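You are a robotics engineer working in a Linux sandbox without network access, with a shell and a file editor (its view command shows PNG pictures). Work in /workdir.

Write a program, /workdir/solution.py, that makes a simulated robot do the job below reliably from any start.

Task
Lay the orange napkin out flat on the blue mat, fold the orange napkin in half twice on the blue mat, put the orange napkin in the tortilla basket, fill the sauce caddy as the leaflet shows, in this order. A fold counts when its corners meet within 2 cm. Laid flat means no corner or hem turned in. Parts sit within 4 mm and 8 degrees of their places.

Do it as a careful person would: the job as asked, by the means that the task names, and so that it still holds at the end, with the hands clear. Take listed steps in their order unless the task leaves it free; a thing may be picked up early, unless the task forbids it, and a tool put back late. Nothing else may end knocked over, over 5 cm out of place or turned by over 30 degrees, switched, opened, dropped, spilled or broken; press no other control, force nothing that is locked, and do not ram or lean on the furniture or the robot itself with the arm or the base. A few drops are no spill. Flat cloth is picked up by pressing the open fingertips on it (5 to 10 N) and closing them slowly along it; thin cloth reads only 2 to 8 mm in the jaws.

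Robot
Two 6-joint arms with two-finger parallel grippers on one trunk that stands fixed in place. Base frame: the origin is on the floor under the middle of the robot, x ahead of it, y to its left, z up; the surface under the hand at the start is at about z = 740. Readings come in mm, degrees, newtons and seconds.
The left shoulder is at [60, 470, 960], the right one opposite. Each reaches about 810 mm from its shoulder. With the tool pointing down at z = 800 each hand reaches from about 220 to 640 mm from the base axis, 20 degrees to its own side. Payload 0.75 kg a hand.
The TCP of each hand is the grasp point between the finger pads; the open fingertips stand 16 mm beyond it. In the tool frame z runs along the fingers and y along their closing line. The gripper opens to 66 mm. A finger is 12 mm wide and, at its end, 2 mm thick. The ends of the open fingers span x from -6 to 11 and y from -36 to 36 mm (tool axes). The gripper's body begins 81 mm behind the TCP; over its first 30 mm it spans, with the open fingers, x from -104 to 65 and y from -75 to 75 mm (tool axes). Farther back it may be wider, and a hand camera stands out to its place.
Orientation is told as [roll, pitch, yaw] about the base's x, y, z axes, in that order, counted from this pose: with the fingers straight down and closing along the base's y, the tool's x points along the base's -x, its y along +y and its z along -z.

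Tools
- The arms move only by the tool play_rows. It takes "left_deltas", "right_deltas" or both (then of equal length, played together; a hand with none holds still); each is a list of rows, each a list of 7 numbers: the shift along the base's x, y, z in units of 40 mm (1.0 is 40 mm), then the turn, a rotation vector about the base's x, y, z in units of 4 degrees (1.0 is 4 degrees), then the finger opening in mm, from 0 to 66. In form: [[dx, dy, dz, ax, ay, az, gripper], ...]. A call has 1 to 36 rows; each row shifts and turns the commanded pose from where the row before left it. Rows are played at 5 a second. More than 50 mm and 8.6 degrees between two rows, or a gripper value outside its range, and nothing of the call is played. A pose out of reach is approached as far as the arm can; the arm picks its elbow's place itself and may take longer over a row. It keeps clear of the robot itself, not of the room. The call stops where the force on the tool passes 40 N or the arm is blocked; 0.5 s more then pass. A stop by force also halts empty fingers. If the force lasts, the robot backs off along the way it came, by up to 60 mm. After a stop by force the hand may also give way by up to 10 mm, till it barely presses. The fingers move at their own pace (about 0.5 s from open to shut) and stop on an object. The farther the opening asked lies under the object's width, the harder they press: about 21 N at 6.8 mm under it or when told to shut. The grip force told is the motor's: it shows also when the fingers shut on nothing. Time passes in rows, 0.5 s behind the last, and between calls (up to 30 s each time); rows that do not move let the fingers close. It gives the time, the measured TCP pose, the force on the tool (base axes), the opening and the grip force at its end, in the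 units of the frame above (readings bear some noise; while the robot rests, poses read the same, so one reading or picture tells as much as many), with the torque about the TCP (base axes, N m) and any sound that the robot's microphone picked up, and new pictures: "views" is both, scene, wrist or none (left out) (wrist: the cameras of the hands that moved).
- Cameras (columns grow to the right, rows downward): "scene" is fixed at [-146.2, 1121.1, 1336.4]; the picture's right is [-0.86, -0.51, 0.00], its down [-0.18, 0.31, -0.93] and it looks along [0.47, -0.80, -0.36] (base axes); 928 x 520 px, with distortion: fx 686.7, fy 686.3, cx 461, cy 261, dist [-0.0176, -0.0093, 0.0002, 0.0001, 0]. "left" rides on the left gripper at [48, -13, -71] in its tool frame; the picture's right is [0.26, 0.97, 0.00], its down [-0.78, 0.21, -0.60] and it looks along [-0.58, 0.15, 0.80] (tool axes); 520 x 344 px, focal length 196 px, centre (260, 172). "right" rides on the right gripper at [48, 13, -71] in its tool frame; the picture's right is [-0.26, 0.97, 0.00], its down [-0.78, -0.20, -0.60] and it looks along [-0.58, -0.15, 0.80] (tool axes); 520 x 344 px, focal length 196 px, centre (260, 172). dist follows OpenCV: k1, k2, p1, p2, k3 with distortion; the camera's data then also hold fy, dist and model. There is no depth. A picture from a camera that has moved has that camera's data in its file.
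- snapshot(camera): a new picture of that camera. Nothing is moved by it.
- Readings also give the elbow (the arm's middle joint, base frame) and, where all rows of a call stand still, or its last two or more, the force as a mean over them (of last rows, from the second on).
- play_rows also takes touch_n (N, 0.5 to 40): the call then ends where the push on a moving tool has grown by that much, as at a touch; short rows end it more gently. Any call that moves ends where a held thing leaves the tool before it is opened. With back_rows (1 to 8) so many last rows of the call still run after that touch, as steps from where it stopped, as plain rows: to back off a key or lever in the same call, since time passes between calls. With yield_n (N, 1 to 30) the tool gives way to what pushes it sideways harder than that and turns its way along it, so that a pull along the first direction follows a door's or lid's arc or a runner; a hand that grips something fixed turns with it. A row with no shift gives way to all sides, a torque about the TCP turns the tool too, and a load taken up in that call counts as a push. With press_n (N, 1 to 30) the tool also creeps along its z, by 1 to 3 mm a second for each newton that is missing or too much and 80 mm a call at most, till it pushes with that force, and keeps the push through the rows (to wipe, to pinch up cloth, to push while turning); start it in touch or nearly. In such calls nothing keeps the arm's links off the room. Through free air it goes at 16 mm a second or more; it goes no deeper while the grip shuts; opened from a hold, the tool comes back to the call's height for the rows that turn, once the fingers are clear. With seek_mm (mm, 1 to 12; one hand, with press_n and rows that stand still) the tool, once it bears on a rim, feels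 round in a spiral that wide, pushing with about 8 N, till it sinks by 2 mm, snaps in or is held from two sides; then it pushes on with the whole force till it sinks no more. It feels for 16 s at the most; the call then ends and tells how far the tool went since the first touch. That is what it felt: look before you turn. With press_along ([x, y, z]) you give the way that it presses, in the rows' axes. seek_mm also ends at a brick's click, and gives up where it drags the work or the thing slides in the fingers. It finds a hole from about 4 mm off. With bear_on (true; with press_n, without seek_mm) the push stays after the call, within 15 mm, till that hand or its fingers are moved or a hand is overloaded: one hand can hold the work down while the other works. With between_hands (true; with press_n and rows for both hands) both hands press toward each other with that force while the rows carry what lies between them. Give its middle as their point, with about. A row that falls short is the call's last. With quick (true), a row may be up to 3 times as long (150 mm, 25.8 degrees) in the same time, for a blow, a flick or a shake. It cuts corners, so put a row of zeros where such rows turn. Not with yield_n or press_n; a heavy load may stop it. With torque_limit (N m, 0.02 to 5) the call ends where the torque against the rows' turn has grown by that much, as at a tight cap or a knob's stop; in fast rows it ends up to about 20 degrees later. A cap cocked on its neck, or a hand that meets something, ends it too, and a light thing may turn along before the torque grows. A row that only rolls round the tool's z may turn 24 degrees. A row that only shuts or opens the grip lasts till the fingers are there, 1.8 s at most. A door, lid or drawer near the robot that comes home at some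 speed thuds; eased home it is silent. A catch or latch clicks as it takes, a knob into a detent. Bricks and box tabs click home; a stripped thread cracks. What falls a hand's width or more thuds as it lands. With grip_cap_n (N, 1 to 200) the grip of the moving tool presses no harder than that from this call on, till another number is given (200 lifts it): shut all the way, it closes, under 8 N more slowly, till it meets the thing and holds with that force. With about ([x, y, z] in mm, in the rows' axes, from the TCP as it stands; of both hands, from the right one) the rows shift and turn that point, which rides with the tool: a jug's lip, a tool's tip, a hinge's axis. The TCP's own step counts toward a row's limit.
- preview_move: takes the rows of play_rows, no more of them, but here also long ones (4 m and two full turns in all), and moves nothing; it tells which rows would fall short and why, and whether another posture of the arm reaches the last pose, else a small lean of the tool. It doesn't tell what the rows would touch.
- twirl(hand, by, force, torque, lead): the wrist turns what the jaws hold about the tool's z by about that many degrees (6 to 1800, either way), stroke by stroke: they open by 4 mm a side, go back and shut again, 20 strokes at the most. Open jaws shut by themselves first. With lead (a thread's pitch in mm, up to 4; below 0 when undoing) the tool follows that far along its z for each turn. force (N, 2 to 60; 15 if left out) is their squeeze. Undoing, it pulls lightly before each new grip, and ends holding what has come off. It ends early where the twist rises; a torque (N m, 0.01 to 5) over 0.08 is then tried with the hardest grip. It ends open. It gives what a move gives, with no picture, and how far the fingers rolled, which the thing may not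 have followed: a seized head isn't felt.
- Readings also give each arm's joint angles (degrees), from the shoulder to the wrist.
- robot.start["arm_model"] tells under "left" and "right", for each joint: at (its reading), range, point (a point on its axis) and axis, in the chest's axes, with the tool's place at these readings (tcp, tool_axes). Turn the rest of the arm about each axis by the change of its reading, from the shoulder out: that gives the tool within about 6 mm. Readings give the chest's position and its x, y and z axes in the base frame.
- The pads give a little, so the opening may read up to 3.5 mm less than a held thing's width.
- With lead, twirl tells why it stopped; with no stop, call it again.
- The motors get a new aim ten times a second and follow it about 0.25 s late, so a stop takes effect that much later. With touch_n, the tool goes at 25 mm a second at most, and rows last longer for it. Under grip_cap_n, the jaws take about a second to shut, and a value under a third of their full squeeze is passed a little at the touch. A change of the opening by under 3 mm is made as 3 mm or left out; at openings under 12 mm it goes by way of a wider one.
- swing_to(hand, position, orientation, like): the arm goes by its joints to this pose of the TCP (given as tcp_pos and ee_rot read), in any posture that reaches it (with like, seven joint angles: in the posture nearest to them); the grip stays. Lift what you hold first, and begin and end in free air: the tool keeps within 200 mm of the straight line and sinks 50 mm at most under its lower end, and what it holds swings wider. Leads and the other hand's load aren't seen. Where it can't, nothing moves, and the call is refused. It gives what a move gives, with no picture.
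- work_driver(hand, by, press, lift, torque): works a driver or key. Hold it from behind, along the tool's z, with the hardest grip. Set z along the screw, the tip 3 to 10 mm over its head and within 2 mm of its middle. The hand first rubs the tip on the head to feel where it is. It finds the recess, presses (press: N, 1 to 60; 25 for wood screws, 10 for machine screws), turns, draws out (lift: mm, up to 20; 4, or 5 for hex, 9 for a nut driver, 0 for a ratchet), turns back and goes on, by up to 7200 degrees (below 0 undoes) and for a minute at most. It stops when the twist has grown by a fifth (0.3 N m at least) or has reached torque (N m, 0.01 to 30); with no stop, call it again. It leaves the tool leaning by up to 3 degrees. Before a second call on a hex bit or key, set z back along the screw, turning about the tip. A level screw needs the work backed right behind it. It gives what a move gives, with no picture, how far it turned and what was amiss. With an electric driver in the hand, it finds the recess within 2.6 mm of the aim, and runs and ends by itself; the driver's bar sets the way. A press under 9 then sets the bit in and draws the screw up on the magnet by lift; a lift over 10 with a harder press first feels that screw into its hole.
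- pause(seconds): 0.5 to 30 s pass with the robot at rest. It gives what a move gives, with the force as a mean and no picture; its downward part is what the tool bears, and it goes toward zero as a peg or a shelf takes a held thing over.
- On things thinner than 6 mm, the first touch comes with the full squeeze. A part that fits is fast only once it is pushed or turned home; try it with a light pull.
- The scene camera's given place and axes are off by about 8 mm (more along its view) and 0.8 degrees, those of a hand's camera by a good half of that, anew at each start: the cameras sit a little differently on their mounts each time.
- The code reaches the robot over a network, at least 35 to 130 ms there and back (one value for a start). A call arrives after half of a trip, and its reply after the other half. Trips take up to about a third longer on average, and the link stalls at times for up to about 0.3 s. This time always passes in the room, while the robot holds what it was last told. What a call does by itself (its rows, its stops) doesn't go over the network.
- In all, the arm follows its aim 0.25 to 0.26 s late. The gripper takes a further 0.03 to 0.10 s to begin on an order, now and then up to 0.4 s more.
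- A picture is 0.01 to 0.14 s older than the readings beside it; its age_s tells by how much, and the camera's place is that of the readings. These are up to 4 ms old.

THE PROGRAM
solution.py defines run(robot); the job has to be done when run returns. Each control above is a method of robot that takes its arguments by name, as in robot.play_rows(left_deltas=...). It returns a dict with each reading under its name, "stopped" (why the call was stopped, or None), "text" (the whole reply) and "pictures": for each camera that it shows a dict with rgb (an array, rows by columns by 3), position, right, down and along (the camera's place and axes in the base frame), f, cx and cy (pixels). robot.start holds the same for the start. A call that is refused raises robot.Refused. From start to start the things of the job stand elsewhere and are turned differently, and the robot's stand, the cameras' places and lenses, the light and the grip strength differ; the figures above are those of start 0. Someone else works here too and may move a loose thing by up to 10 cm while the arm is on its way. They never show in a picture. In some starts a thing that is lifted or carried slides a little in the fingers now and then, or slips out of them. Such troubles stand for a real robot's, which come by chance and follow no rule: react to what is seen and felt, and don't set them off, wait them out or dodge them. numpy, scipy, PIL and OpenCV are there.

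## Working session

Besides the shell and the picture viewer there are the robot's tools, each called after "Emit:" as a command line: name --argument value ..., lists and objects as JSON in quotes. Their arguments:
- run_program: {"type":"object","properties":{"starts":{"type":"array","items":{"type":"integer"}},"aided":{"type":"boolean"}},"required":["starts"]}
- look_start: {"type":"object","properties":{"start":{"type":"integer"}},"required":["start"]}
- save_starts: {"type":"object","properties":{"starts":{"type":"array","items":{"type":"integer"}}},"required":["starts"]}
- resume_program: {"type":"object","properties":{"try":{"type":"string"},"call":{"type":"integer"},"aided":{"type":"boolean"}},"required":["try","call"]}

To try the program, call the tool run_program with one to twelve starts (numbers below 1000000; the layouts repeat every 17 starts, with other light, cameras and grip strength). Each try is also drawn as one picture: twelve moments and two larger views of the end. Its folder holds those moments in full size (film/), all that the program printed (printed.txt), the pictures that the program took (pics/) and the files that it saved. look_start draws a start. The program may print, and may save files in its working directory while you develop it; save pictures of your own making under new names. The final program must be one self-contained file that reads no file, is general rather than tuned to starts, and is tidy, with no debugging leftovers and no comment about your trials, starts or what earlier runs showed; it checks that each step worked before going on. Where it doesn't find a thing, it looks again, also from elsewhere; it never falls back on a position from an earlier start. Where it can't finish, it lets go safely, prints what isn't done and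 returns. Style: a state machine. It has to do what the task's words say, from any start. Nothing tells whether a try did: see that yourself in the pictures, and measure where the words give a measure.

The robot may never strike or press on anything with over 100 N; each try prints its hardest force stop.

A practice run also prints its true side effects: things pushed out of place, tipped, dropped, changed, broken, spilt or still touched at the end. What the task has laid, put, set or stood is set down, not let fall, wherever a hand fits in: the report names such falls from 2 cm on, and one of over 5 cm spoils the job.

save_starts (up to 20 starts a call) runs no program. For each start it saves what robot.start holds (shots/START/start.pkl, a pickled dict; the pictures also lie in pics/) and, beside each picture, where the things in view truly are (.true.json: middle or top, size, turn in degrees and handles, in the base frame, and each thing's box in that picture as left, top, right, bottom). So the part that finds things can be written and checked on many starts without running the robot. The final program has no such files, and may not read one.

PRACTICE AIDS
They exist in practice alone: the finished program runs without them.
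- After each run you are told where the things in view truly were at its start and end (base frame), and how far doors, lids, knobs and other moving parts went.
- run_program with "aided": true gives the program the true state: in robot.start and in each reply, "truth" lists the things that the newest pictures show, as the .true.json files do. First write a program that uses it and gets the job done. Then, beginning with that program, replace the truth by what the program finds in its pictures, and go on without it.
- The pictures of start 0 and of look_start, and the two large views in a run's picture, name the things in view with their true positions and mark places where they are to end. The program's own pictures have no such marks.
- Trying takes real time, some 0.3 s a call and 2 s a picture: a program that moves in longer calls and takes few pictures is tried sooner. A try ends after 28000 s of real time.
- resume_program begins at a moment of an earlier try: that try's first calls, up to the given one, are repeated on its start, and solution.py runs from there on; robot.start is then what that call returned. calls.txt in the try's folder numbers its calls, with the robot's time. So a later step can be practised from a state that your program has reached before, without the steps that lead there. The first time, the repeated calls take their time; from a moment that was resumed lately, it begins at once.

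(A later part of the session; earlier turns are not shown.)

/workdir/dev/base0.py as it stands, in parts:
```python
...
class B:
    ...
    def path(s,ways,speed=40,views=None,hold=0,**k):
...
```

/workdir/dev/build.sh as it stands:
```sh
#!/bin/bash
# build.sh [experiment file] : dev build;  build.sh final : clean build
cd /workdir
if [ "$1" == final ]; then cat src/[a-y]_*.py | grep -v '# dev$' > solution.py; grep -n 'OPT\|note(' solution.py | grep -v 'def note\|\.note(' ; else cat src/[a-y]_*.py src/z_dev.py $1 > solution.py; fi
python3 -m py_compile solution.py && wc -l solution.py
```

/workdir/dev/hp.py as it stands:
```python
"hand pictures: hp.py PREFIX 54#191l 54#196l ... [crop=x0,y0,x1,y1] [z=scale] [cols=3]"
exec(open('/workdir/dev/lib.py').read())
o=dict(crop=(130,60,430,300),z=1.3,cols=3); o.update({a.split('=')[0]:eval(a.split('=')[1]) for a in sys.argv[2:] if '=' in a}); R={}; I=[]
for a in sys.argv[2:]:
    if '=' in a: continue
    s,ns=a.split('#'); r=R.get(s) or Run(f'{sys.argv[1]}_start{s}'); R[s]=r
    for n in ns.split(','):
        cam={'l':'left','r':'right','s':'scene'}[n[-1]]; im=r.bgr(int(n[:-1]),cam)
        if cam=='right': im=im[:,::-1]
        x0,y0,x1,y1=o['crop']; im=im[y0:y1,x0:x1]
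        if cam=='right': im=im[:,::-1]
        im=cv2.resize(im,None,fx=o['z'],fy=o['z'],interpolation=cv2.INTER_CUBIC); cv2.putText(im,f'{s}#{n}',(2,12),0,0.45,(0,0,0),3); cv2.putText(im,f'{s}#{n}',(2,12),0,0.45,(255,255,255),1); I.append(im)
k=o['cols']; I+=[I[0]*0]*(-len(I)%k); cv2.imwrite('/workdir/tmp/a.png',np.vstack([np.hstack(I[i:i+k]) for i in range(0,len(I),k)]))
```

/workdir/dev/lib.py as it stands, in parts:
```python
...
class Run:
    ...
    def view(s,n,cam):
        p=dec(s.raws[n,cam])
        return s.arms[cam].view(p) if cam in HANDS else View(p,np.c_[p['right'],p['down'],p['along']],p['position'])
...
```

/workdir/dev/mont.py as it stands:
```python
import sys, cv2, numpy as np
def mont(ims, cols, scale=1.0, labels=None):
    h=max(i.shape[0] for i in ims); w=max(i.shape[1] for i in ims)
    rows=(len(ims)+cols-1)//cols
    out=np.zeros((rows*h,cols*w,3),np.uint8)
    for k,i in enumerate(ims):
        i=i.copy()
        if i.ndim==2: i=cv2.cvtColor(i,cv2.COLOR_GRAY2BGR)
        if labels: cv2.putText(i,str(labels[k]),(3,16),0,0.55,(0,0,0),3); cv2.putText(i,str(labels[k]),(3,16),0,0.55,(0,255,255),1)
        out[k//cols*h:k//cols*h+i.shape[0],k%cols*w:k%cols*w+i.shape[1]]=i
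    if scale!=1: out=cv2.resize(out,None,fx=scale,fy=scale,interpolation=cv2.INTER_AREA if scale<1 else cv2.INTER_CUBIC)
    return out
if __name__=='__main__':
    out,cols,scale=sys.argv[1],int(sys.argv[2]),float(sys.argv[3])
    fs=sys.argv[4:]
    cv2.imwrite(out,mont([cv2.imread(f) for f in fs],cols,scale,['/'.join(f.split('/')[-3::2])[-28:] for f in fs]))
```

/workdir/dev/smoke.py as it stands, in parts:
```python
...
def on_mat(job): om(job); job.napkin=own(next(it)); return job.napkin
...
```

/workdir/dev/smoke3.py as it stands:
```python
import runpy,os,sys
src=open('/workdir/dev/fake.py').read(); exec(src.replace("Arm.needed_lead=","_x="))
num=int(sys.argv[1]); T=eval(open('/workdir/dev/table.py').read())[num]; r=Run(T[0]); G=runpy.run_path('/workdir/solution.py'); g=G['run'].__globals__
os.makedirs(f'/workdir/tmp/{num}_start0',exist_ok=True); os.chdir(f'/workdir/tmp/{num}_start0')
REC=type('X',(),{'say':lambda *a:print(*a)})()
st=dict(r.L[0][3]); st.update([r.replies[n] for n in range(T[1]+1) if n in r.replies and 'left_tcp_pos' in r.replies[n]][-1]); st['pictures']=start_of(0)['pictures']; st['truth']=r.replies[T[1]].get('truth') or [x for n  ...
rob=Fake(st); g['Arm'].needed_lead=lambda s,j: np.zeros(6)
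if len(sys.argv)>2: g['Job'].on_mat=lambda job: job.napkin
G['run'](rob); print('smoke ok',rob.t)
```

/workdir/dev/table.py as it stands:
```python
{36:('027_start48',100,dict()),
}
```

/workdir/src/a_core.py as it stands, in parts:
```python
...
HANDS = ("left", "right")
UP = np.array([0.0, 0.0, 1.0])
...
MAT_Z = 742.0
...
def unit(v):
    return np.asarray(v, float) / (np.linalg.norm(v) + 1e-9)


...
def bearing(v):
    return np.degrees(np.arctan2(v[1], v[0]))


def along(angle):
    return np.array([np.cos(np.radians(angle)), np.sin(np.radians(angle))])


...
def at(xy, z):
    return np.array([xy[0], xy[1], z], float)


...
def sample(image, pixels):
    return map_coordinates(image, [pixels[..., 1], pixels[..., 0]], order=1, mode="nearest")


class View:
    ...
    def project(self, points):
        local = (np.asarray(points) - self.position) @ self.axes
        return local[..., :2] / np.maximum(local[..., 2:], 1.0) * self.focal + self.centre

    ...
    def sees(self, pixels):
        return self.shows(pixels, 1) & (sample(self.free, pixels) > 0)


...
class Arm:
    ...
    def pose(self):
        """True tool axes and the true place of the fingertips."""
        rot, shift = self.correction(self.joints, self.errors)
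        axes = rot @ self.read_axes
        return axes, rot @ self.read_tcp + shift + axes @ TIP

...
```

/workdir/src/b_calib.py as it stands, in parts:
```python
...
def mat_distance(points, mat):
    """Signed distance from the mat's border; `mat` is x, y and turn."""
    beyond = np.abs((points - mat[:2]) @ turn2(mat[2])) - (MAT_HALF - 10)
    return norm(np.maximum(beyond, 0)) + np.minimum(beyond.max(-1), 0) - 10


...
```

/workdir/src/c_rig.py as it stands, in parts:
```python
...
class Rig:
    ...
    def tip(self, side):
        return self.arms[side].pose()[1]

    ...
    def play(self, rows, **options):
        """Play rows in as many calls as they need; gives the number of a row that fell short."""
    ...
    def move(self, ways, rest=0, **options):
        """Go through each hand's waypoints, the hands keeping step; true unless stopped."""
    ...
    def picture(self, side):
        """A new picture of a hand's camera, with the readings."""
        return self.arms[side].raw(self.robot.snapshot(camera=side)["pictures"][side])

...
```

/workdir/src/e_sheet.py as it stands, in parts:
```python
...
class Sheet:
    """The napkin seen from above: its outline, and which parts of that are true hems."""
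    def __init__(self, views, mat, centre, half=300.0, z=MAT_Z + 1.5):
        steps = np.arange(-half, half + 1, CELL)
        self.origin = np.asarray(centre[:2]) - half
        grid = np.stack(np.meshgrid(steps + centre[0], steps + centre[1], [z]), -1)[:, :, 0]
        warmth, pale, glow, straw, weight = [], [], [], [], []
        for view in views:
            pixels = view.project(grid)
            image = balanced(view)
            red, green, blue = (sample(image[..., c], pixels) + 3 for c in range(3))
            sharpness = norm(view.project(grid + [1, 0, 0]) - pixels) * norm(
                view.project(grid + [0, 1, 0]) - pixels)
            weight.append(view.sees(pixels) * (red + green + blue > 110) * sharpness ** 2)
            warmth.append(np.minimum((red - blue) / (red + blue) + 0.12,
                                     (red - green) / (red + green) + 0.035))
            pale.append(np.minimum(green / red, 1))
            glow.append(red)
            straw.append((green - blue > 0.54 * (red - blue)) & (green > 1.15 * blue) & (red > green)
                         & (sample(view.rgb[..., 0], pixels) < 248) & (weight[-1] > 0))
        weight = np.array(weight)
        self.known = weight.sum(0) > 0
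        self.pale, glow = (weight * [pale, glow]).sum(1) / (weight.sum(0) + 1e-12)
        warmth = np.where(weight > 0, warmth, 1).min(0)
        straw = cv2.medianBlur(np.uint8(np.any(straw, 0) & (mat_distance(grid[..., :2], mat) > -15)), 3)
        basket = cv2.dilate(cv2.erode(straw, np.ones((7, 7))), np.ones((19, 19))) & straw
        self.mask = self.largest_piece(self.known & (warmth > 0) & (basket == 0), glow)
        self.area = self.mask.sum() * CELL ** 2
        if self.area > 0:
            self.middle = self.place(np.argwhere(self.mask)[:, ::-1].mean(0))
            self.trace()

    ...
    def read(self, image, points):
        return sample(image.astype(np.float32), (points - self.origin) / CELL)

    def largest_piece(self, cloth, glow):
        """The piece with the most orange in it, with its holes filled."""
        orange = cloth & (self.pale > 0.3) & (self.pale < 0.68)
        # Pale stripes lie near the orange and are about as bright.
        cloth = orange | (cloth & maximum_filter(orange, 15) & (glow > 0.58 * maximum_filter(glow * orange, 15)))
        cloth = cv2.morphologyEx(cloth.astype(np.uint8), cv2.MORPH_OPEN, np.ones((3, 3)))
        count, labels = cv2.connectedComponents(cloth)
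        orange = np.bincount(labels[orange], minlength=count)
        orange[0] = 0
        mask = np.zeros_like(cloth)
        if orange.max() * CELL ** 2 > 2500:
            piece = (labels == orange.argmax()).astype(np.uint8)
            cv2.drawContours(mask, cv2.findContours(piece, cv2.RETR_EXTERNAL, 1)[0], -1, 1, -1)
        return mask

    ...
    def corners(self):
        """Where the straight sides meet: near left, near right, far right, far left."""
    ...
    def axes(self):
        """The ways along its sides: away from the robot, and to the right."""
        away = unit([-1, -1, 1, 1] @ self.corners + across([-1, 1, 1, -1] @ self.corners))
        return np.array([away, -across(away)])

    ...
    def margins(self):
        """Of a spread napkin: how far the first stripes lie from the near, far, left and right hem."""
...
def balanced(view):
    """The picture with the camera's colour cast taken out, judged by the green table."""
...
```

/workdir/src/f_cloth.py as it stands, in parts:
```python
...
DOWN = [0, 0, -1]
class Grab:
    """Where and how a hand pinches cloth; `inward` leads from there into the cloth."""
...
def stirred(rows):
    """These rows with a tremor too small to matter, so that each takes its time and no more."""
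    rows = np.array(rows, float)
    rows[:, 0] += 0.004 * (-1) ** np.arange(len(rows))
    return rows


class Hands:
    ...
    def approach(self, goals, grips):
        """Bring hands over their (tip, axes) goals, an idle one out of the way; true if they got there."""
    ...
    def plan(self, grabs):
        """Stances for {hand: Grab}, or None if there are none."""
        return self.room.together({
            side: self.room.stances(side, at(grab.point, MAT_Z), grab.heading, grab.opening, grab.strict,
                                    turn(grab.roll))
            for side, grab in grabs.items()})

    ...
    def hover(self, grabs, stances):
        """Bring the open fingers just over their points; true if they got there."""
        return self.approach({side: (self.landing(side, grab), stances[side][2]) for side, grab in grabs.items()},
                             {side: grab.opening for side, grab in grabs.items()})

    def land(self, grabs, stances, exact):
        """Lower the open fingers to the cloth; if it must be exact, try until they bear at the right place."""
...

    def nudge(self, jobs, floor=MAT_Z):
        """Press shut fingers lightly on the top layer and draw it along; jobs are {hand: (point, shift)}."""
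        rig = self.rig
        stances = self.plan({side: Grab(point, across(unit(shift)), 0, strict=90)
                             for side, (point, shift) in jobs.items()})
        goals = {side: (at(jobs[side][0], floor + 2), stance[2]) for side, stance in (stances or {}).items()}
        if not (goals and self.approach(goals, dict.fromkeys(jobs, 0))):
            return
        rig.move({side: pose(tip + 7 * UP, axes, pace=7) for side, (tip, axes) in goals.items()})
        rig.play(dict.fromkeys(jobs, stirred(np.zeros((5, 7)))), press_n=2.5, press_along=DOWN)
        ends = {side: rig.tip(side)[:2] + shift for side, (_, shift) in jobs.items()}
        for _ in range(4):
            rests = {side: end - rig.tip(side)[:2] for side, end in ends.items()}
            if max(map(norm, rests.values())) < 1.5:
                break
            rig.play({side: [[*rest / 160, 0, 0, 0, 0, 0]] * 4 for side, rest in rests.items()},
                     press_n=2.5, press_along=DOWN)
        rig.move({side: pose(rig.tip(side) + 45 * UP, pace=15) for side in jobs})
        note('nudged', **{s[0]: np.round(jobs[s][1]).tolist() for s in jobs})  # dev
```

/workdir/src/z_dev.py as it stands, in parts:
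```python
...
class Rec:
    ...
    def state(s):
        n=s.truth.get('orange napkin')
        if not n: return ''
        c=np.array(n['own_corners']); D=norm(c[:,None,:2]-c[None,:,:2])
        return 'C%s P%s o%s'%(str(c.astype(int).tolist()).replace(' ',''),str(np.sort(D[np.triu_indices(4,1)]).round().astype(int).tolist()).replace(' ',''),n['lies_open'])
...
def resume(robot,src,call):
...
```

```bash
cd /workdir; python3 - <<'EOF'
p='src/f_cloth.py'; s=open(p).read()
s=s.replace('''    def nudge(self, jobs''','''    def iron(self, corners, force=5.0):
        """One finger holds the cloth down while the other strokes a corner flat; corners are {hand: (point, inward)}."""
        rig = self.rig
        grabs = {side: Grab(point + 42 * inward, inward, 4, bearing(inward) + 90, 20.0)
                 for side, (point, inward) in corners.items()}
        stances = self.plan(grabs)
        if not (stances and self.hover(grabs, stances)):
            return False
        self.land(grabs, stances, False)
        rows = {}
        for side, grab in grabs.items():
            line = stances[side][2][:2, 1]
            outward = -unit(line) * np.sign(line @ grab.inward)
            rows[side] = stirred([[0] * 6 + [4]] * 5 + [[*outward * 7 / 80, 0, 0, 0, 0, opening]
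                                                        for opening in range(11, 61, 7)] + [[0] * 6 + [60]])
        rig.play(rows, press_n=force, press_along=DOWN)
        rig.move({side: pose(rig.tip(side) + 45 * UP, pace=15) for side in grabs})
        return True

    def nudge(self, jobs''')
open(p,'w').write(s)
p='src/e_sheet.py'; s=open(p).read()
s=s.replace('''        straw = cv2.medianBlur(np.uint8(np.any(straw, 0) & (mat_distance(grid[..., :2], mat) > -15)), 3)
''','''        on_mat = mat_distance(grid[..., :2], mat) < -15
        straw = cv2.medianBlur(np.uint8(np.any(straw, 0) & ~on_mat), 3)
''')
s=s.replace("(basket == 0), glow)","(basket == 0), glow, on_mat)").replace("def largest_piece(self, cloth, glow):","def largest_piece(self, cloth, glow, on_mat):")
s=s.replace('''        # Pale stripes lie near the orange and are about as bright.
        cloth = orange | (cloth & maximum_filter(orange, 15) & (glow > 0.58 * maximum_filter(glow * orange, 15)))
''','''        # Off the mat, pale stripes are told by lying near the orange and being about as bright.
        cloth &= orange | on_mat | maximum_filter(orange, 15) & (glow > 0.58 * maximum_filter(glow * orange, 15))
''')
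open(p,'w').write(s)
EOF
cat > dev/g5.py <<'EOF'
TABLE=eval(open('/workdir/dev/table.py').read())
def run(robot):
    num=int(re.search(r'/(\d+)_start',os.getcwd()).group(1)); src,call,k=TABLE[num]
    job,_=resume(robot,src,call); globals()['JOB']=job; job.st='x'; job.rig.picture('left'); h=job.hands
    print(REC.state()); c=REC.corners()
    for F in (4,7):
        c=REC.corners(); h.iron({'right':(c[1,:2],along(45)),'left':(c[2,:2],along(-45))},F); job.rig.picture('right'); job.rig.picture('left'); print(F,REC.state())
    job.on_mat()
EOF
echo "{38:('027_start48',100,dict()),
}" > dev/table.py; dev/build.sh dev/g5.py && timeout 500 python3 dev/smoke3.py 38 x 2>&1 | tail -5 | cut -c1-200
```

```text
2602 solution.py
C[[285,-164,759],[283,-166,743],[263,130,743],[268,125,745]] P[3,7,289,291,295,297] o0.5
4 C[[285,-164,759],[283,-166,743],[263,130,743],[268,125,745]] P[3,7,289,291,295,297] o0.5
7 C[[285,-164,759],[283,-166,743],[263,130,743],[268,125,745]] P[3,7,289,291,295,297] o0.5
smoke ok 16.200000000000003
```

Emit:
resume_program --try "027_start48" --call 100 --aided true

```text
start 48: the program ran to its end; ended at 194 s after 16 calls; force stops 0; side effects: none; picture: runs/038_start48/film.png
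truly, at the start (base frame, mm): orange napkin middle [622.0, 322.0, 756.0], its own corners [[569.0, 413.0, 745.0], [580.0, 281.0, 742.0], [669.0, 308.0, 773.0], [667.0, 412.0, 741.0]], 31% lying open; blue mat top [435.0, -25.0, 742.0], turned -90.0 degrees; tortilla basket top [397.0, 309.0, 745.0], turned -87.0 degrees; sauce caddy middle [605.0, -408.0, 770.0], turned -80.0 degrees; red sauce bottle middle [401.0, -324.0, 801.0], turned 94.0 degrees; green sauce bottle middle [449.0, -409.0, 801.0], turned -45.0 degrees; yellow sauce bottle middle [478.0, -518.0, 801.0], turned 147.0 degrees; salt shaker middle [392.0, -569.0, 774.0], turned 9.0 degrees; pepper shaker middle [386.0, -476.0, 774.0], turned -60.0 degrees; chili shaker middle [346.0, -308.0, 774.0], turned -84.0 degrees; tortilla basket middle [397.0, 309.0, 757.0], turned -87.0 degrees; sauce caddy leaflet middle [802.0, -230.0, 873.0], turned -90.0 degrees
truly, at the end (base frame, mm): orange napkin middle [323.0, -11.0, 745.0], its own corners [[242.0, -146.0, 750.0], [280.0, -166.0, 743.0], [263.0, 130.0, 743.0], [239.0, 141.0, 744.0]], 53% lying open; blue mat top [435.0, -25.0, 742.0], turned -90.0 degrees; tortilla basket top [397.0, 309.0, 745.0], turned -87.0 degrees; sauce caddy middle [605.0, -408.0, 770.0], turned -80.0 degrees; red sauce bottle middle [401.0, -324.0, 801.0], turned 94.0 degrees; green sauce bottle middle [449.0, -409.0, 801.0], turned -45.0 degrees; yellow sauce bottle middle [478.0, -518.0, 801.0], turned 147.0 degrees; salt shaker middle [392.0, -569.0, 774.0], turned 9.0 degrees; pepper shaker middle [386.0, -476.0, 774.0], turned -60.0 degrees; chili shaker middle [346.0, -308.0, 774.0], turned -84.0 degrees; tortilla basket middle [397.0, 309.0, 757.0], turned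 -87.0 degrees
C[[285,-164,759],[283,-166,743],[263,130,743],[268,125,745]] P[3,7,289,291,295,297] o0.5
4 C[[262,-160,749],[280,-166,743],[263,130,743],[255,134,745]] P[9,19,290,294,296,301] o0.5
7 C[[242,-146,750],[280,-166,743],[263,130,743],[239,141,744]] P[26,43,277,287,296,310] o0.53
```

```bash
cd /workdir; sed "s/{'press_n': \([0-9.]*\).*\]}/P\1/; s/play_ w[0-9]* //" runs/038_start48/dev.txt | cut -c1-220;  python3 dev/hp.py 038 48#6r,7l,12r,13l,15l,16r crop=60,20,460,330 z=1
```

```text
== cal mat=[442.6,-24.5,-0.1] 
1 snaps w1 t None {'camera': 'left'}  C [[285,-164,759],[283,-166,743],[263,130,743],[268,125,745]] 0.5 
2 t 176.8   l [285 105 773] [  -3    1 -137] F[1 0 1] w3.8 r [ 307 -139  778] [  2   2 141] F[0 0 2] w3.8 C [[285,-164,759],[283,-166,743],[263,130,743],[268,125,745]] 0.5 
3 t 178.0   l [286 106 762] [  -2    1 -137] F[-1 -1  0] w3.8 r [ 303 -138  762] [  2   2 141] F[0 0 2] w3.8 C [[285,-163,759],[283,-166,743],[263,130,743],[268,125,746]] 0.5 
4 t 181.3 P4  l [275 117 759] [   0    1 -137] F[ 5 -7  6] w59.4 r [ 290 -150  759] [  0   2 141] F[4 6 5] w59.1 C [[263,-160,749],[280,-166,743],[263,130,742],[253,137,742]] 0.5 
5 t 182.7   l [275 116 795] [   1    1 -137] F[ 1 -1 -3] w60.5 r [ 291 -151  798] [  0   3 140] F[ 0  0 -3] w59.9 C [[262,-160,749],[280,-166,743],[263,130,743],[255,134,745]] 0.5 
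   miss {'r': [-0.1, -0.8, -6.6], 'l': [-0.3, -0.7, -9.0]}
6 snaps w1 t None {'camera': 'right'}  C [[262,-160,749],[280,-166,743],[263,130,743],[255,134,745]] 0.5 
7 snaps w1 t None {'camera': 'left'}  C [[262,-160,749],[280,-166,743],[263,130,743],[255,134,745]] 0.5 
8 t 185.5   l [288 108 777] [  -2    1 -136] F[1 0 2] w4.3 r [ 302 -139  776] [  2   2 141] F[1 0 2] w3.8 C [[262,-160,749],[280,-166,743],[263,130,743],[255,134,745]] 0.5 
9 t 186.6   l [285 103 761] [  -2    1 -137] F[-2  4  2] w4.3 r [ 301 -139  761] [  2   2 141] F[1 0 2] w3.8 C [[262,-160,750],[280,-166,743],[263,130,743],[255,134,745]] 0.5 
10 t 190.0 P7  l [274 110 759] [   1    0 -136] F[ 5 -8  9] w58.3 r [ 289 -147  760] [ -1   2 141] F[6 7 9] w58.3 C [[242,-146,750],[280,-166,743],[263,130,742],[235,141,750]] 0.52 
11 t 191.4   l [274 110 794] [   1    0 -136] F[-1  0 -2] w59.7 r [ 289 -147  796] [ -2   2 140] F[ 0  0 -2] w59.7 C [[242,-146,750],[280,-166,743],[263,130,743],[239,141,744]] 0.53 
   miss {'r': [-0.9, 0.2, -9.1], 'l': [-1.4, 0.4, -10.6]}
12 snaps w1 t None {'camera': 'right'}  C [[242,-146,750],[280,-166,743],[263,130,743],[239,141,744]] 0.53 
13 snaps w1 t None {'camera': 'left'}  C [[242,-146,750],[280,-166,743],[263,130,743],[239,141,744]] 0.53 
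14 t 194.2   l [ 356  155 1049] [  -1   -3 -101] F[-4  3 -2] w65.6 r [ 353 -146 1050] [ -1  -1 104] F[-4 -4 -2] w65.6 C [[242,-146,750],[280,-166,743],[263,130,743],[239,141,744]] 0.53 
15 snaps w1 t None {'camera': 'left'}  C [[242,-146,750],[280,-166,743],[263,130,743],[239,141,744]] 0.53 
16 snaps w0 t None {'camera': 'right'}  C [[242,-146,750],[280,-166,743],[263,130,743],[239,141,744]] 0.53 
== look st=x area=53.1 sides=[297.6,160.9,297.2,156.9] blunt=[1.4,11.8,5.4,3.8] hem=[1.0,1.0,0.2,0.0,0.0,0.0,1.0,1.0] C[[242,-146,750],[280,-166,743],[263,130,743],[239,141,744]] P[26,43,277,287,296,310] o0.53
```

View /workdir/tmp/a.png

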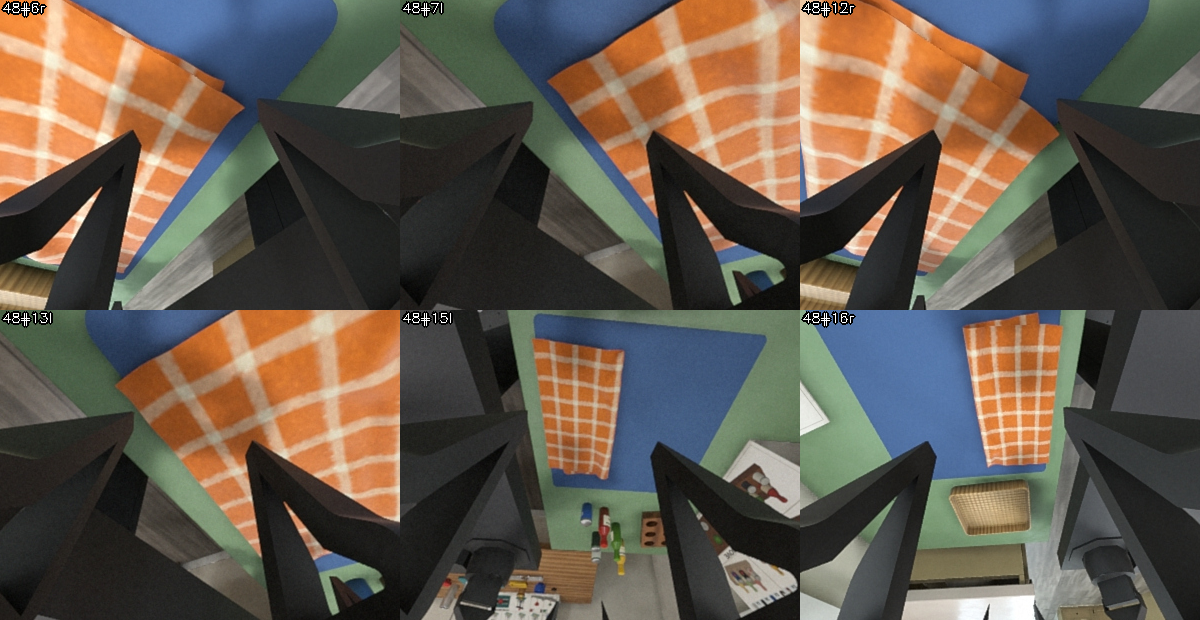

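```bash
cd /workdir; python3 - <<'EOF'
p='src/f_cloth.py'; s=open(p).read()
a=s.index('    def iron('); b=s.index('    def nudge(')
s=s[:a]+'''    def dab(self, corners, floor=MAT_Z, force=4.0):
        """Shut fingers glide out over curled corners and press them flat; corners are {hand: (point, inward)}."""
        rig = self.rig
        stances = self.plan({side: Grab(point + 6 * inward, inward, 0, bearing(inward) + 90, 45.0)
                             for side, (point, inward) in corners.items()})
        goals = {side: (at(corners[side][0] + 42 * corners[side][1], floor), stance[2])
                 for side, stance in (stances or {}).items()}
        if goals and self.approach(goals, dict.fromkeys(corners, 0)):
            rig.move({side: [pose(at(point + depth * inward, floor + height), stances[side][2], pace=8)
                             for depth, height in ((38, 8), (8, 7))] for side, (point, inward) in corners.items()})
            rig.play(dict.fromkeys(corners, stirred(np.zeros((5, 7)))), press_n=force, press_along=DOWN)
            rig.move({side: pose(rig.tip(side) + 45 * UP, pace=15) for side in corners})

'''+s[b:]
open(p,'w').write(s)
EOF
cat > dev/g5.py <<'EOF'
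TABLE=eval(open('/workdir/dev/table.py').read())
def run(robot):
    num=int(re.search(r'/(\d+)_start',os.getcwd()).group(1)); src,call,k=TABLE[num]
    job,_=resume(robot,src,call); globals()['JOB']=job; job.st='x'; job.rig.picture('left'); h=job.hands
    print(REC.state()); c=REC.corners()
    for F in (4,10):
        c=REC.corners(); h.dab({'right':(c[0,:2],along(45)),'left':(c[3,:2],along(-45))},744,F); job.rig.picture('right'); job.rig.picture('left'); print(F,REC.state())
EOF
echo "{39:('027_start48',100,dict()),
}" > dev/table.py; dev/build.sh dev/g5.py && timeout 500 python3 dev/smoke3.py 39 x 2>&1 | tail -1 | cut -c1-200
```

```text
2595 solution.py
smoke ok 14.0
```

Emit:
resume_program --try "027_start48" --call 100 --aided true

```text
start 48: the program ran to its end; ended at 189 s after 13 calls; force stops 0; side effects: none; picture: runs/039_start48/film.png
truly, at the start (base frame, mm): orange napkin middle [622.0, 322.0, 756.0], its own corners [[569.0, 413.0, 745.0], [580.0, 281.0, 742.0], [669.0, 308.0, 773.0], [667.0, 412.0, 741.0]], 31% lying open; blue mat top [435.0, -25.0, 742.0], turned -90.0 degrees; tortilla basket top [397.0, 309.0, 745.0], turned -87.0 degrees; sauce caddy middle [605.0, -408.0, 770.0], turned -80.0 degrees; red sauce bottle middle [401.0, -324.0, 801.0], turned 94.0 degrees; green sauce bottle middle [449.0, -409.0, 801.0], turned -45.0 degrees; yellow sauce bottle middle [478.0, -518.0, 801.0], turned 147.0 degrees; salt shaker middle [392.0, -569.0, 774.0], turned 9.0 degrees; pepper shaker middle [386.0, -476.0, 774.0], turned -60.0 degrees; chili shaker middle [346.0, -308.0, 774.0], turned -84.0 degrees; tortilla basket middle [397.0, 309.0, 757.0], turned -87.0 degrees; sauce caddy leaflet middle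 [802.0, -230.0, 873.0], turned -90.0 degrees
truly, at the end (base frame, mm): orange napkin middle [342.0, -15.0, 746.0], its own corners [[284.0, -165.0, 755.0], [281.0, -166.0, 743.0], [263.0, 130.0, 743.0], [268.0, 125.0, 745.0]], 50% lying open; blue mat top [435.0, -25.0, 742.0], turned -90.0 degrees; tortilla basket top [397.0, 309.0, 745.0], turned -87.0 degrees; sauce caddy middle [605.0, -408.0, 770.0], turned -80.0 degrees; red sauce bottle middle [401.0, -324.0, 801.0], turned 94.0 degrees; green sauce bottle middle [449.0, -409.0, 801.0], turned -45.0 degrees; yellow sauce bottle middle [478.0, -518.0, 801.0], turned 147.0 degrees; salt shaker middle [392.0, -569.0, 774.0], turned 9.0 degrees; pepper shaker middle [386.0, -476.0, 774.0], turned -60.0 degrees; chili shaker middle [346.0, -308.0, 774.0], turned -84.0 degrees; tortilla basket middle [397.0, 309.0, 757.0], turned -87.0 degrees
C[[285,-164,759],[283,-166,743],[263,130,743],[268,125,745]] P[3,7,289,291,295,297] o0.5
4 C[[284,-165,757],[282,-166,743],[263,130,743],[268,125,745]] P[2,7,290,291,296,297] o0.5
10 C[[284,-165,755],[281,-166,743],[263,130,743],[268,125,745]] P[3,7,290,291,296,297] o0.5
```

```bash
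cd /workdir; sed "s/{'press_n': \([0-9.]*\).*\]}/P\1/; s/play_ w[0-9]* //" runs/039_start48/dev.txt | grep -v snaps | cut -c1-220
```

```text
== cal mat=[442.6,-24.5,-0.1] 
2 t 176.6   l [291 100 773] [  -3    2 -127] F[-1  3  1] w0.0 r [ 310 -134  779] [  2   3 131] F[0 0 2] w0.0 C [[285,-164,759],[283,-166,743],[263,130,743],[268,125,745]] 0.5 
3 t 178.4   l [270 122 767] [  -2    2 -127] F[ 2 -3 -3] w0.0 r [ 284 -158  766] [  1   2 131] F[2 3 0] w0.0 C [[282,-167,749],[282,-167,743],[263,130,743],[268,125,745]] 0.5 
4 t 179.9 P4  l [272 119 767] [  -1    1 -127] F[ 0 -1  1] w0.0 r [ 286 -156  764] [  0   2 131] F[-1  0  2] w0.0 C [[282,-167,747],[282,-167,743],[263,130,743],[268,125,745]] 0.5 
5 t 181.3   l [272 117 806] [   0    1 -127] F[ 1 -1 -3] w0.0 r [ 287 -157  805] [  0   2 130] F[ 0 -1 -3] w0.0 C [[284,-165,757],[282,-166,743],[263,130,743],[268,125,745]] 0.5 
   miss {'l': [-0.8, -1.0, -5.3]}
8 t 184.1   l [293 100 778] [  -2    2 -127] F[1 0 2] w0.0 r [ 308 -137  778] [  1   3 131] F[1 0 2] w0.0 C [[284,-165,757],[282,-166,743],[263,130,743],[268,125,745]] 0.5 
9 t 185.9   l [268 122 766] [  -2    1 -127] F[ 2 -3 -2] w0.0 r [ 283 -159  766] [  1   2 131] F[2 3 0] w0.0 C [[282,-167,749],[282,-166,743],[263,130,743],[268,125,745]] 0.5 
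10 t 187.4 P10  l [270 118 758] [  -1    1 -127] F[-1  2  7] w0.0 r [ 285 -155  760] [  0   2 131] F[-3 -5 20] w0.0 C [[282,-167,743],[281,-167,742],[263,130,742],[268,125,743]] 0.5 
11 t 188.8   l [270 118 798] [  -1    1 -127] F[ 0  0 -2] w0.0 r [ 286 -156  796] [  0   2 130] F[ 0  0 -2] w0.0 C [[284,-165,755],[281,-166,743],[263,130,743],[268,125,745]] 0.5 
   miss {'r': [0.3, -0.2, -8.6], 'l': [-0.2, -0.1, -5.1]}
```

```bash
cd /workdir; cat > dev/g5.py <<'EOF'
TABLE=eval(open('/workdir/dev/table.py').read())
def run(robot):
    num=int(re.search(r'/(\d+)_start',os.getcwd()).group(1)); src,call,k=TABLE[num]
    job,_=resume(robot,src,call); globals()['JOB']=job; job.st='x'; job.rig.picture('left'); h=job.hands; rig=job.rig
    print(REC.state()); c=REC.corners(); play=rig.play
    def held(rows,**k):
        r=play(rows,**k)
        if k.get('press_n'): play({s:stirred(np.zeros((36,7))) for s in rows},**k); play({s:stirred(np.zeros((36,7))) for s in rows},**k)
        return r
    rig.play=held
    h.dab({'right':(c[0,:2],along(45))},744,7); job.rig.picture('right'); print(REC.state())
    rig.move({'right':pose()},rest=15); job.rig.picture('right'); print(REC.state())
EOF
echo "{40:('027_start48',100,dict()),
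}" > dev/table.py; dev/build.sh dev/g5.py && timeout 500 python3 dev/smoke3.py 40 x 2>&1 | tail -1 | cut -c1-200
```

```text
2600 solution.py
smoke ok 26.3
```

Emit:
resume_program --try "027_start48" --call 100 --aided true

```text
start 48: the program ran to its end; ended at 201 s after 10 calls; force stops 0; side effects: none; picture: runs/040_start48/film.png
truly, at the start (base frame, mm): orange napkin middle [622.0, 322.0, 756.0], its own corners [[569.0, 413.0, 745.0], [580.0, 281.0, 742.0], [669.0, 308.0, 773.0], [667.0, 412.0, 741.0]], 31% lying open; blue mat top [435.0, -25.0, 742.0], turned -90.0 degrees; tortilla basket top [397.0, 309.0, 745.0], turned -87.0 degrees; sauce caddy middle [605.0, -408.0, 770.0], turned -80.0 degrees; red sauce bottle middle [401.0, -324.0, 801.0], turned 94.0 degrees; green sauce bottle middle [449.0, -409.0, 801.0], turned -45.0 degrees; yellow sauce bottle middle [478.0, -518.0, 801.0], turned 147.0 degrees; salt shaker middle [392.0, -569.0, 774.0], turned 9.0 degrees; pepper shaker middle [386.0, -476.0, 774.0], turned -60.0 degrees; chili shaker middle [346.0, -308.0, 774.0], turned -84.0 degrees; tortilla basket middle [397.0, 309.0, 757.0], turned -87.0 degrees; sauce caddy leaflet middle [802.0, -230.0, 873.0], turned -90.0 degrees
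truly, at the end (base frame, mm): orange napkin middle [342.0, -15.0, 746.0], its own corners [[284.0, -165.0, 755.0], [281.0, -166.0, 743.0], [263.0, 130.0, 743.0], [268.0, 125.0, 745.0]], 50% lying open; blue mat top [435.0, -25.0, 742.0], turned -90.0 degrees; sauce caddy middle [605.0, -408.0, 770.0], turned -80.0 degrees; red sauce bottle middle [401.0, -324.0, 801.0], turned 94.0 degrees; green sauce bottle middle [449.0, -409.0, 801.0], turned -45.0 degrees; yellow sauce bottle middle [478.0, -518.0, 801.0], turned 147.0 degrees; salt shaker middle [392.0, -569.0, 774.0], turned 9.0 degrees; pepper shaker middle [386.0, -476.0, 774.0], turned -60.0 degrees; chili shaker middle [346.0, -308.0, 774.0], turned -84.0 degrees; tortilla basket middle [397.0, 309.0, 757.0], turned -87.0 degrees
C[[285,-164,759],[283,-166,743],[263,130,743],[268,125,745]] P[3,7,289,291,295,297] o0.5
C[[284,-165,755],[281,-166,743],[263,130,743],[268,125,745]] P[3,7,290,291,296,297] o0.5
C[[284,-165,755],[281,-166,743],[263,130,743],[268,125,745]] P[3,7,290,291,296,297] o0.5
```

```bash
cd /workdir; cat > dev/t53.py <<'EOF'
exec(open('/workdir/dev/lib.py').read())
for d in sorted(glob.glob(f'/workdir/runs/{sys.argv[1]}_*')):
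    r=Run(os.path.basename(d)); S=[(n,k['to']) for n,k in r.marks if k['name']=='state']
    for (n,to),(n2,_) in zip(S,S[1:]):
        if to!='fold_once': continue
        P=[(m,k) for m,k in r.marks if k['name']=='pinch' and n<m<n2]; T=[m for m in r.at('tuck') if n<m<n2]
        if len(P)!=2: continue
        c0=r.corners[n]; o=np.lexsort((c0[:,0],c0[:,1]<c0[:,1].mean())); c0=c0[o]; c1=r.corners[P[0][0]][o]; c2=r.corners[n2][o]; out=[]
        for i,(m,k) in zip((0,2),P):
            side=HANDS[i//2]; ax=unit(c0[i+1,:2]-c0[i,:2]); tip=r.poses[m][side][1][:2]; R=k['_pose'][0]; y=R[:,1]*np.sign(R[:2,1]@ax)
            pre=max(j for j,name,kk,_ in r.L if j<m and name=='play_rows' and len(kk.get(side+'_deltas',[]))==15); t0=r.poses[pre-1][side][1][:2]
            out.append('%s start %+.0f slid %+.0f near %.0f far %.0f roll %+.1f -> top short %+.0f dy %+.0f z %d>%d,%d>%d'%(side[0],(t0-(c0[i,:2]+c0[i+1,:2])/2)@ax,(tip-t0)@ax,(c1[i,:2]-c0[i,:2])@ax,(c0[i+1,:2]-c1[i+1,:2])@ax,np.degrees(np.arcsin(y[2])),c2[i,0]-c2[i+1,0],c2[i,1]-c2[i+1,1],c0[i,2]-742,c2[i,2]-742,c0[i+1,2]-742,c2[i+1,2]-742))
        print(r.num,n,' | '.join(out))
EOF
python3 dev/t53.py 037
```

```text
51 104 l start +9 slid -3 near 21 far 9 roll +0.2 -> top short +12 dy +21 z 1>1,5>1 | r start +6 slid +0 near 14 far 16 roll +0.3 -> top short -6 dy +14 z 1>1,1>1
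51 242 l start +2 slid +0 near 10 far 18 roll +0.3 -> top short -4 dy +3 z 8>11,1>5 | r start +6 slid -1 near 23 far 16 roll +0.3 -> top short +12 dy +2 z 3>5,4>1
52 186 l start +5 slid +2 near 17 far 12 roll +0.5 -> top short -14 dy +17 z 4>6,9>0 | r start -3 slid -1 near 10 far 20 roll +0.3 -> top short +0 dy -4 z 6>1,1>1
53 102 l start +3 slid -3 near 21 far 1 roll +0.3 -> top short +16 dy +9 z 1>6,9>1 | r start -1 slid +3 near 12 far 17 roll +0.4 -> top short -9 dy +0 z 14>24,8>1
54 148 l start +2 slid +6 near 19 far 6 roll +0.5 -> top short -5 dy -3 z 6>7,1>1 | r start +0 slid +4 near 15 far 12 roll +0.5 -> top short -14 dy +0 z 9>15,11>0
55 132 l start -6 slid -1 near 20 far 13 roll +0.4 -> top short +8 dy -5 z 7>13,1>0 | r start -2 slid -2 near 19 far 12 roll -0.2 -> top short +17 dy -2 z 17>23,10>1
```

```bash
cd /workdir; for s in 51 53 54 55; do grep -B2 '== tuck' runs/037_start$s/dev.txt | grep snaps | head -2 | awk '{printf "%s ",$1}'; done; echo; python3 - <<'EOF'
import subprocess,re
a=[]
for s in (51,53,54,55):
    t=open(f'/workdir/runs/037_start{s}/dev.txt').read(); m=re.search(r'(\d+) snaps.*\n(\d+) snaps.*\n== tuck',t); a.append(f'{s}#{m.group(1)}l,{m.group(2)}r')
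subprocess.run(['python3','dev/hp.py','037',*a[:3],'crop=110,10,410,250','z=1.33','cols=3'])
EOF
```

```text
114 115 114 115 160 161 141 142 
```

View /workdir/tmp/a.png

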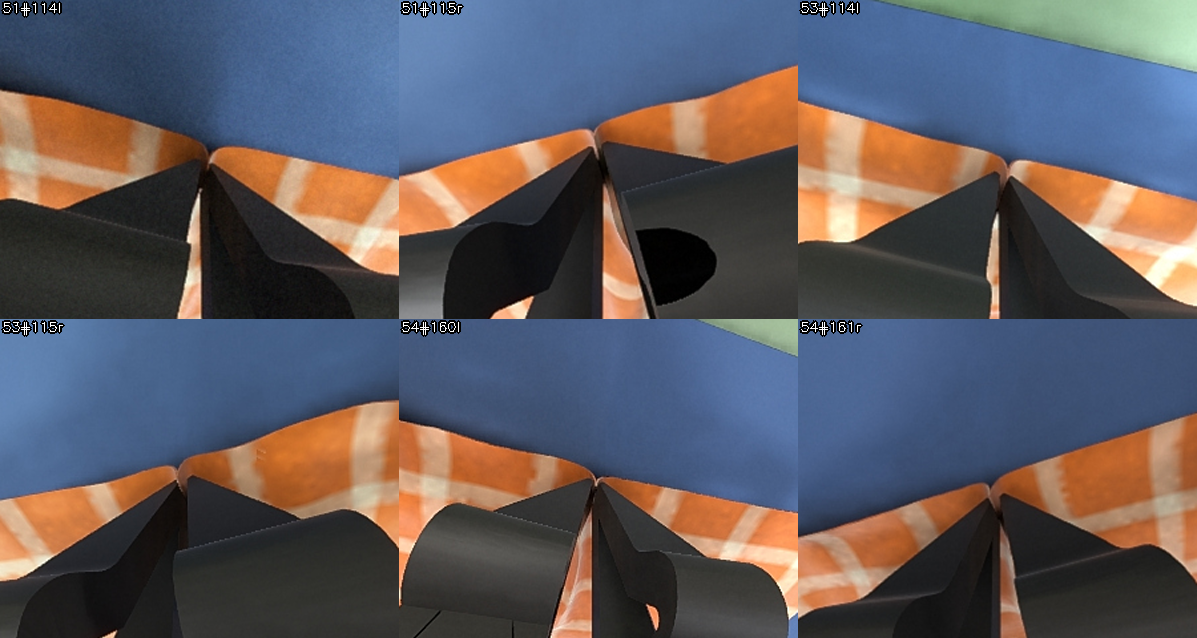

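```bash
cd /workdir; cat > dev/t54.py <<'EOF'
exec(open('/workdir/dev/lib.py').read())
for d in sorted(glob.glob(f'/workdir/runs/{sys.argv[1]}_*')):
    r=Run(os.path.basename(d)); S=[(n,k) for n,k in r.marks if k['name']=='state']
    for (n,k0),(n2,_) in zip(S,S[1:]):
        if k0['to']!='fold_once': continue
        V=[r.view(*x) for x in r.raws if n-1<=x[0]<=n and x[1] in HANDS]; flat=Sheet(V,r.mat,r.mat); M=flat.margins(); away=flat.axes[0]
        T=[(m,k) for m,k in r.marks if k['name']=='tuck' and n<m<n2][-1]; out=[]
        c0=r.corners[n]; o=np.lexsort((c0[:,0],c0[:,1]<c0[:,1].mean())); c2=r.corners[n2][o]
        for i,side in enumerate(HANDS):
            m=max(x[0] for x in r.raws if x[1]==side and x[0]<=T[0]); v=r.view(m,side); tip=r.poses[m][side][1]; inward=T[1]['_points'][side][1]
            s=np.arange(-85,85,.5); dep=np.arange(-12,8,1.); P=np.concatenate([tip[:2]+s[:,None,None]*away+dep[:,None]*inward,np.full((len(s),len(dep),1),744.)],-1); px=v.project(P); im=balanced(v)
            R,G,B=(sample(im[...,c],px) for c in range(3)); ok=v.sees(px)&(R>B+10)&(R>90); pale=((G/R)*ok).sum(1)/np.maximum(ok.sum(1),1); pale=np.where(ok.sum(1)>2,pale,np.nan); pale=np.nan_to_num(pale-np.nanpercentile(pale,30)); pale=gaussian_filter1d(pale,5)
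            pk=[float(s[j]) for j in range(len(s)) if pale[j]==pale[max(0,j-30):j+30].max() and pale[j]>.08 and abs(s[j])>6]
            a=max([p for p in pk if p<0],default=np.nan); b=min([p for p in pk if p>0],default=np.nan)
            out.append('%s %s gap %.0f delta %+.1f -> top short %+.0f'%(side[0],pk,b-a,(M['near']-M['far'])/2-(a+b)/2,c2[2*i,0]-c2[2*i+1,0]))
        print(r.num,n,M['near'],' | '.join(out))
EOF
python3 dev/t54.py 037
```

```text
51 104 23.5 l [-61.0, -20.5, 33.0, 74.0] gap 54 delta -11.5 -> top short +12 | r [-68.0, -28.5, 23.5, 64.0] gap 52 delta -2.8 -> top short -6
51 242 34.0 l [-60.0, -21.0, 32.0, 73.0] gap 53 delta -0.2 -> top short -4 | r [-52.5, -11.5, 31.5, 71.5] gap 43 delta -4.8 -> top short +12
52 186 23.5 l [-69.5, -30.5, 21.0, 60.0] gap 52 delta -0.5 -> top short -14 | r [-67.5, -28.5, 24.0, 63.0] gap 52 delta -3.0 -> top short +0
53 102 34.0 l [-85.0, -50.5, -11.0, 43.0, 84.5] gap 54 delta -10.8 -> top short +16 | r [-60.5, -20.5, 32.0, 71.0] gap 52 delta -0.5 -> top short -9
54 148 34.0 l [-60.5, -20.0, 31.5, 71.0] gap 52 delta -0.5 -> top short -5 | r [-58.5, -20.0, 33.0, 73.5] gap 53 delta -1.2 -> top short -14
55 132 34.0 l [-50.5, -11.5, 40.5, 79.5] gap 52 delta -9.2 -> top short +8 | r [-50.0, -10.5, 41.0, 84.5] gap 52 delta -10.0 -> top short +17
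```

```bash
cd /workdir; python3 dev/tops.py 037 56#93,142,157,173,186,201 54#81,112,133 53#146,159,172 half=200 res=1.35
```

```text
(no output)
```

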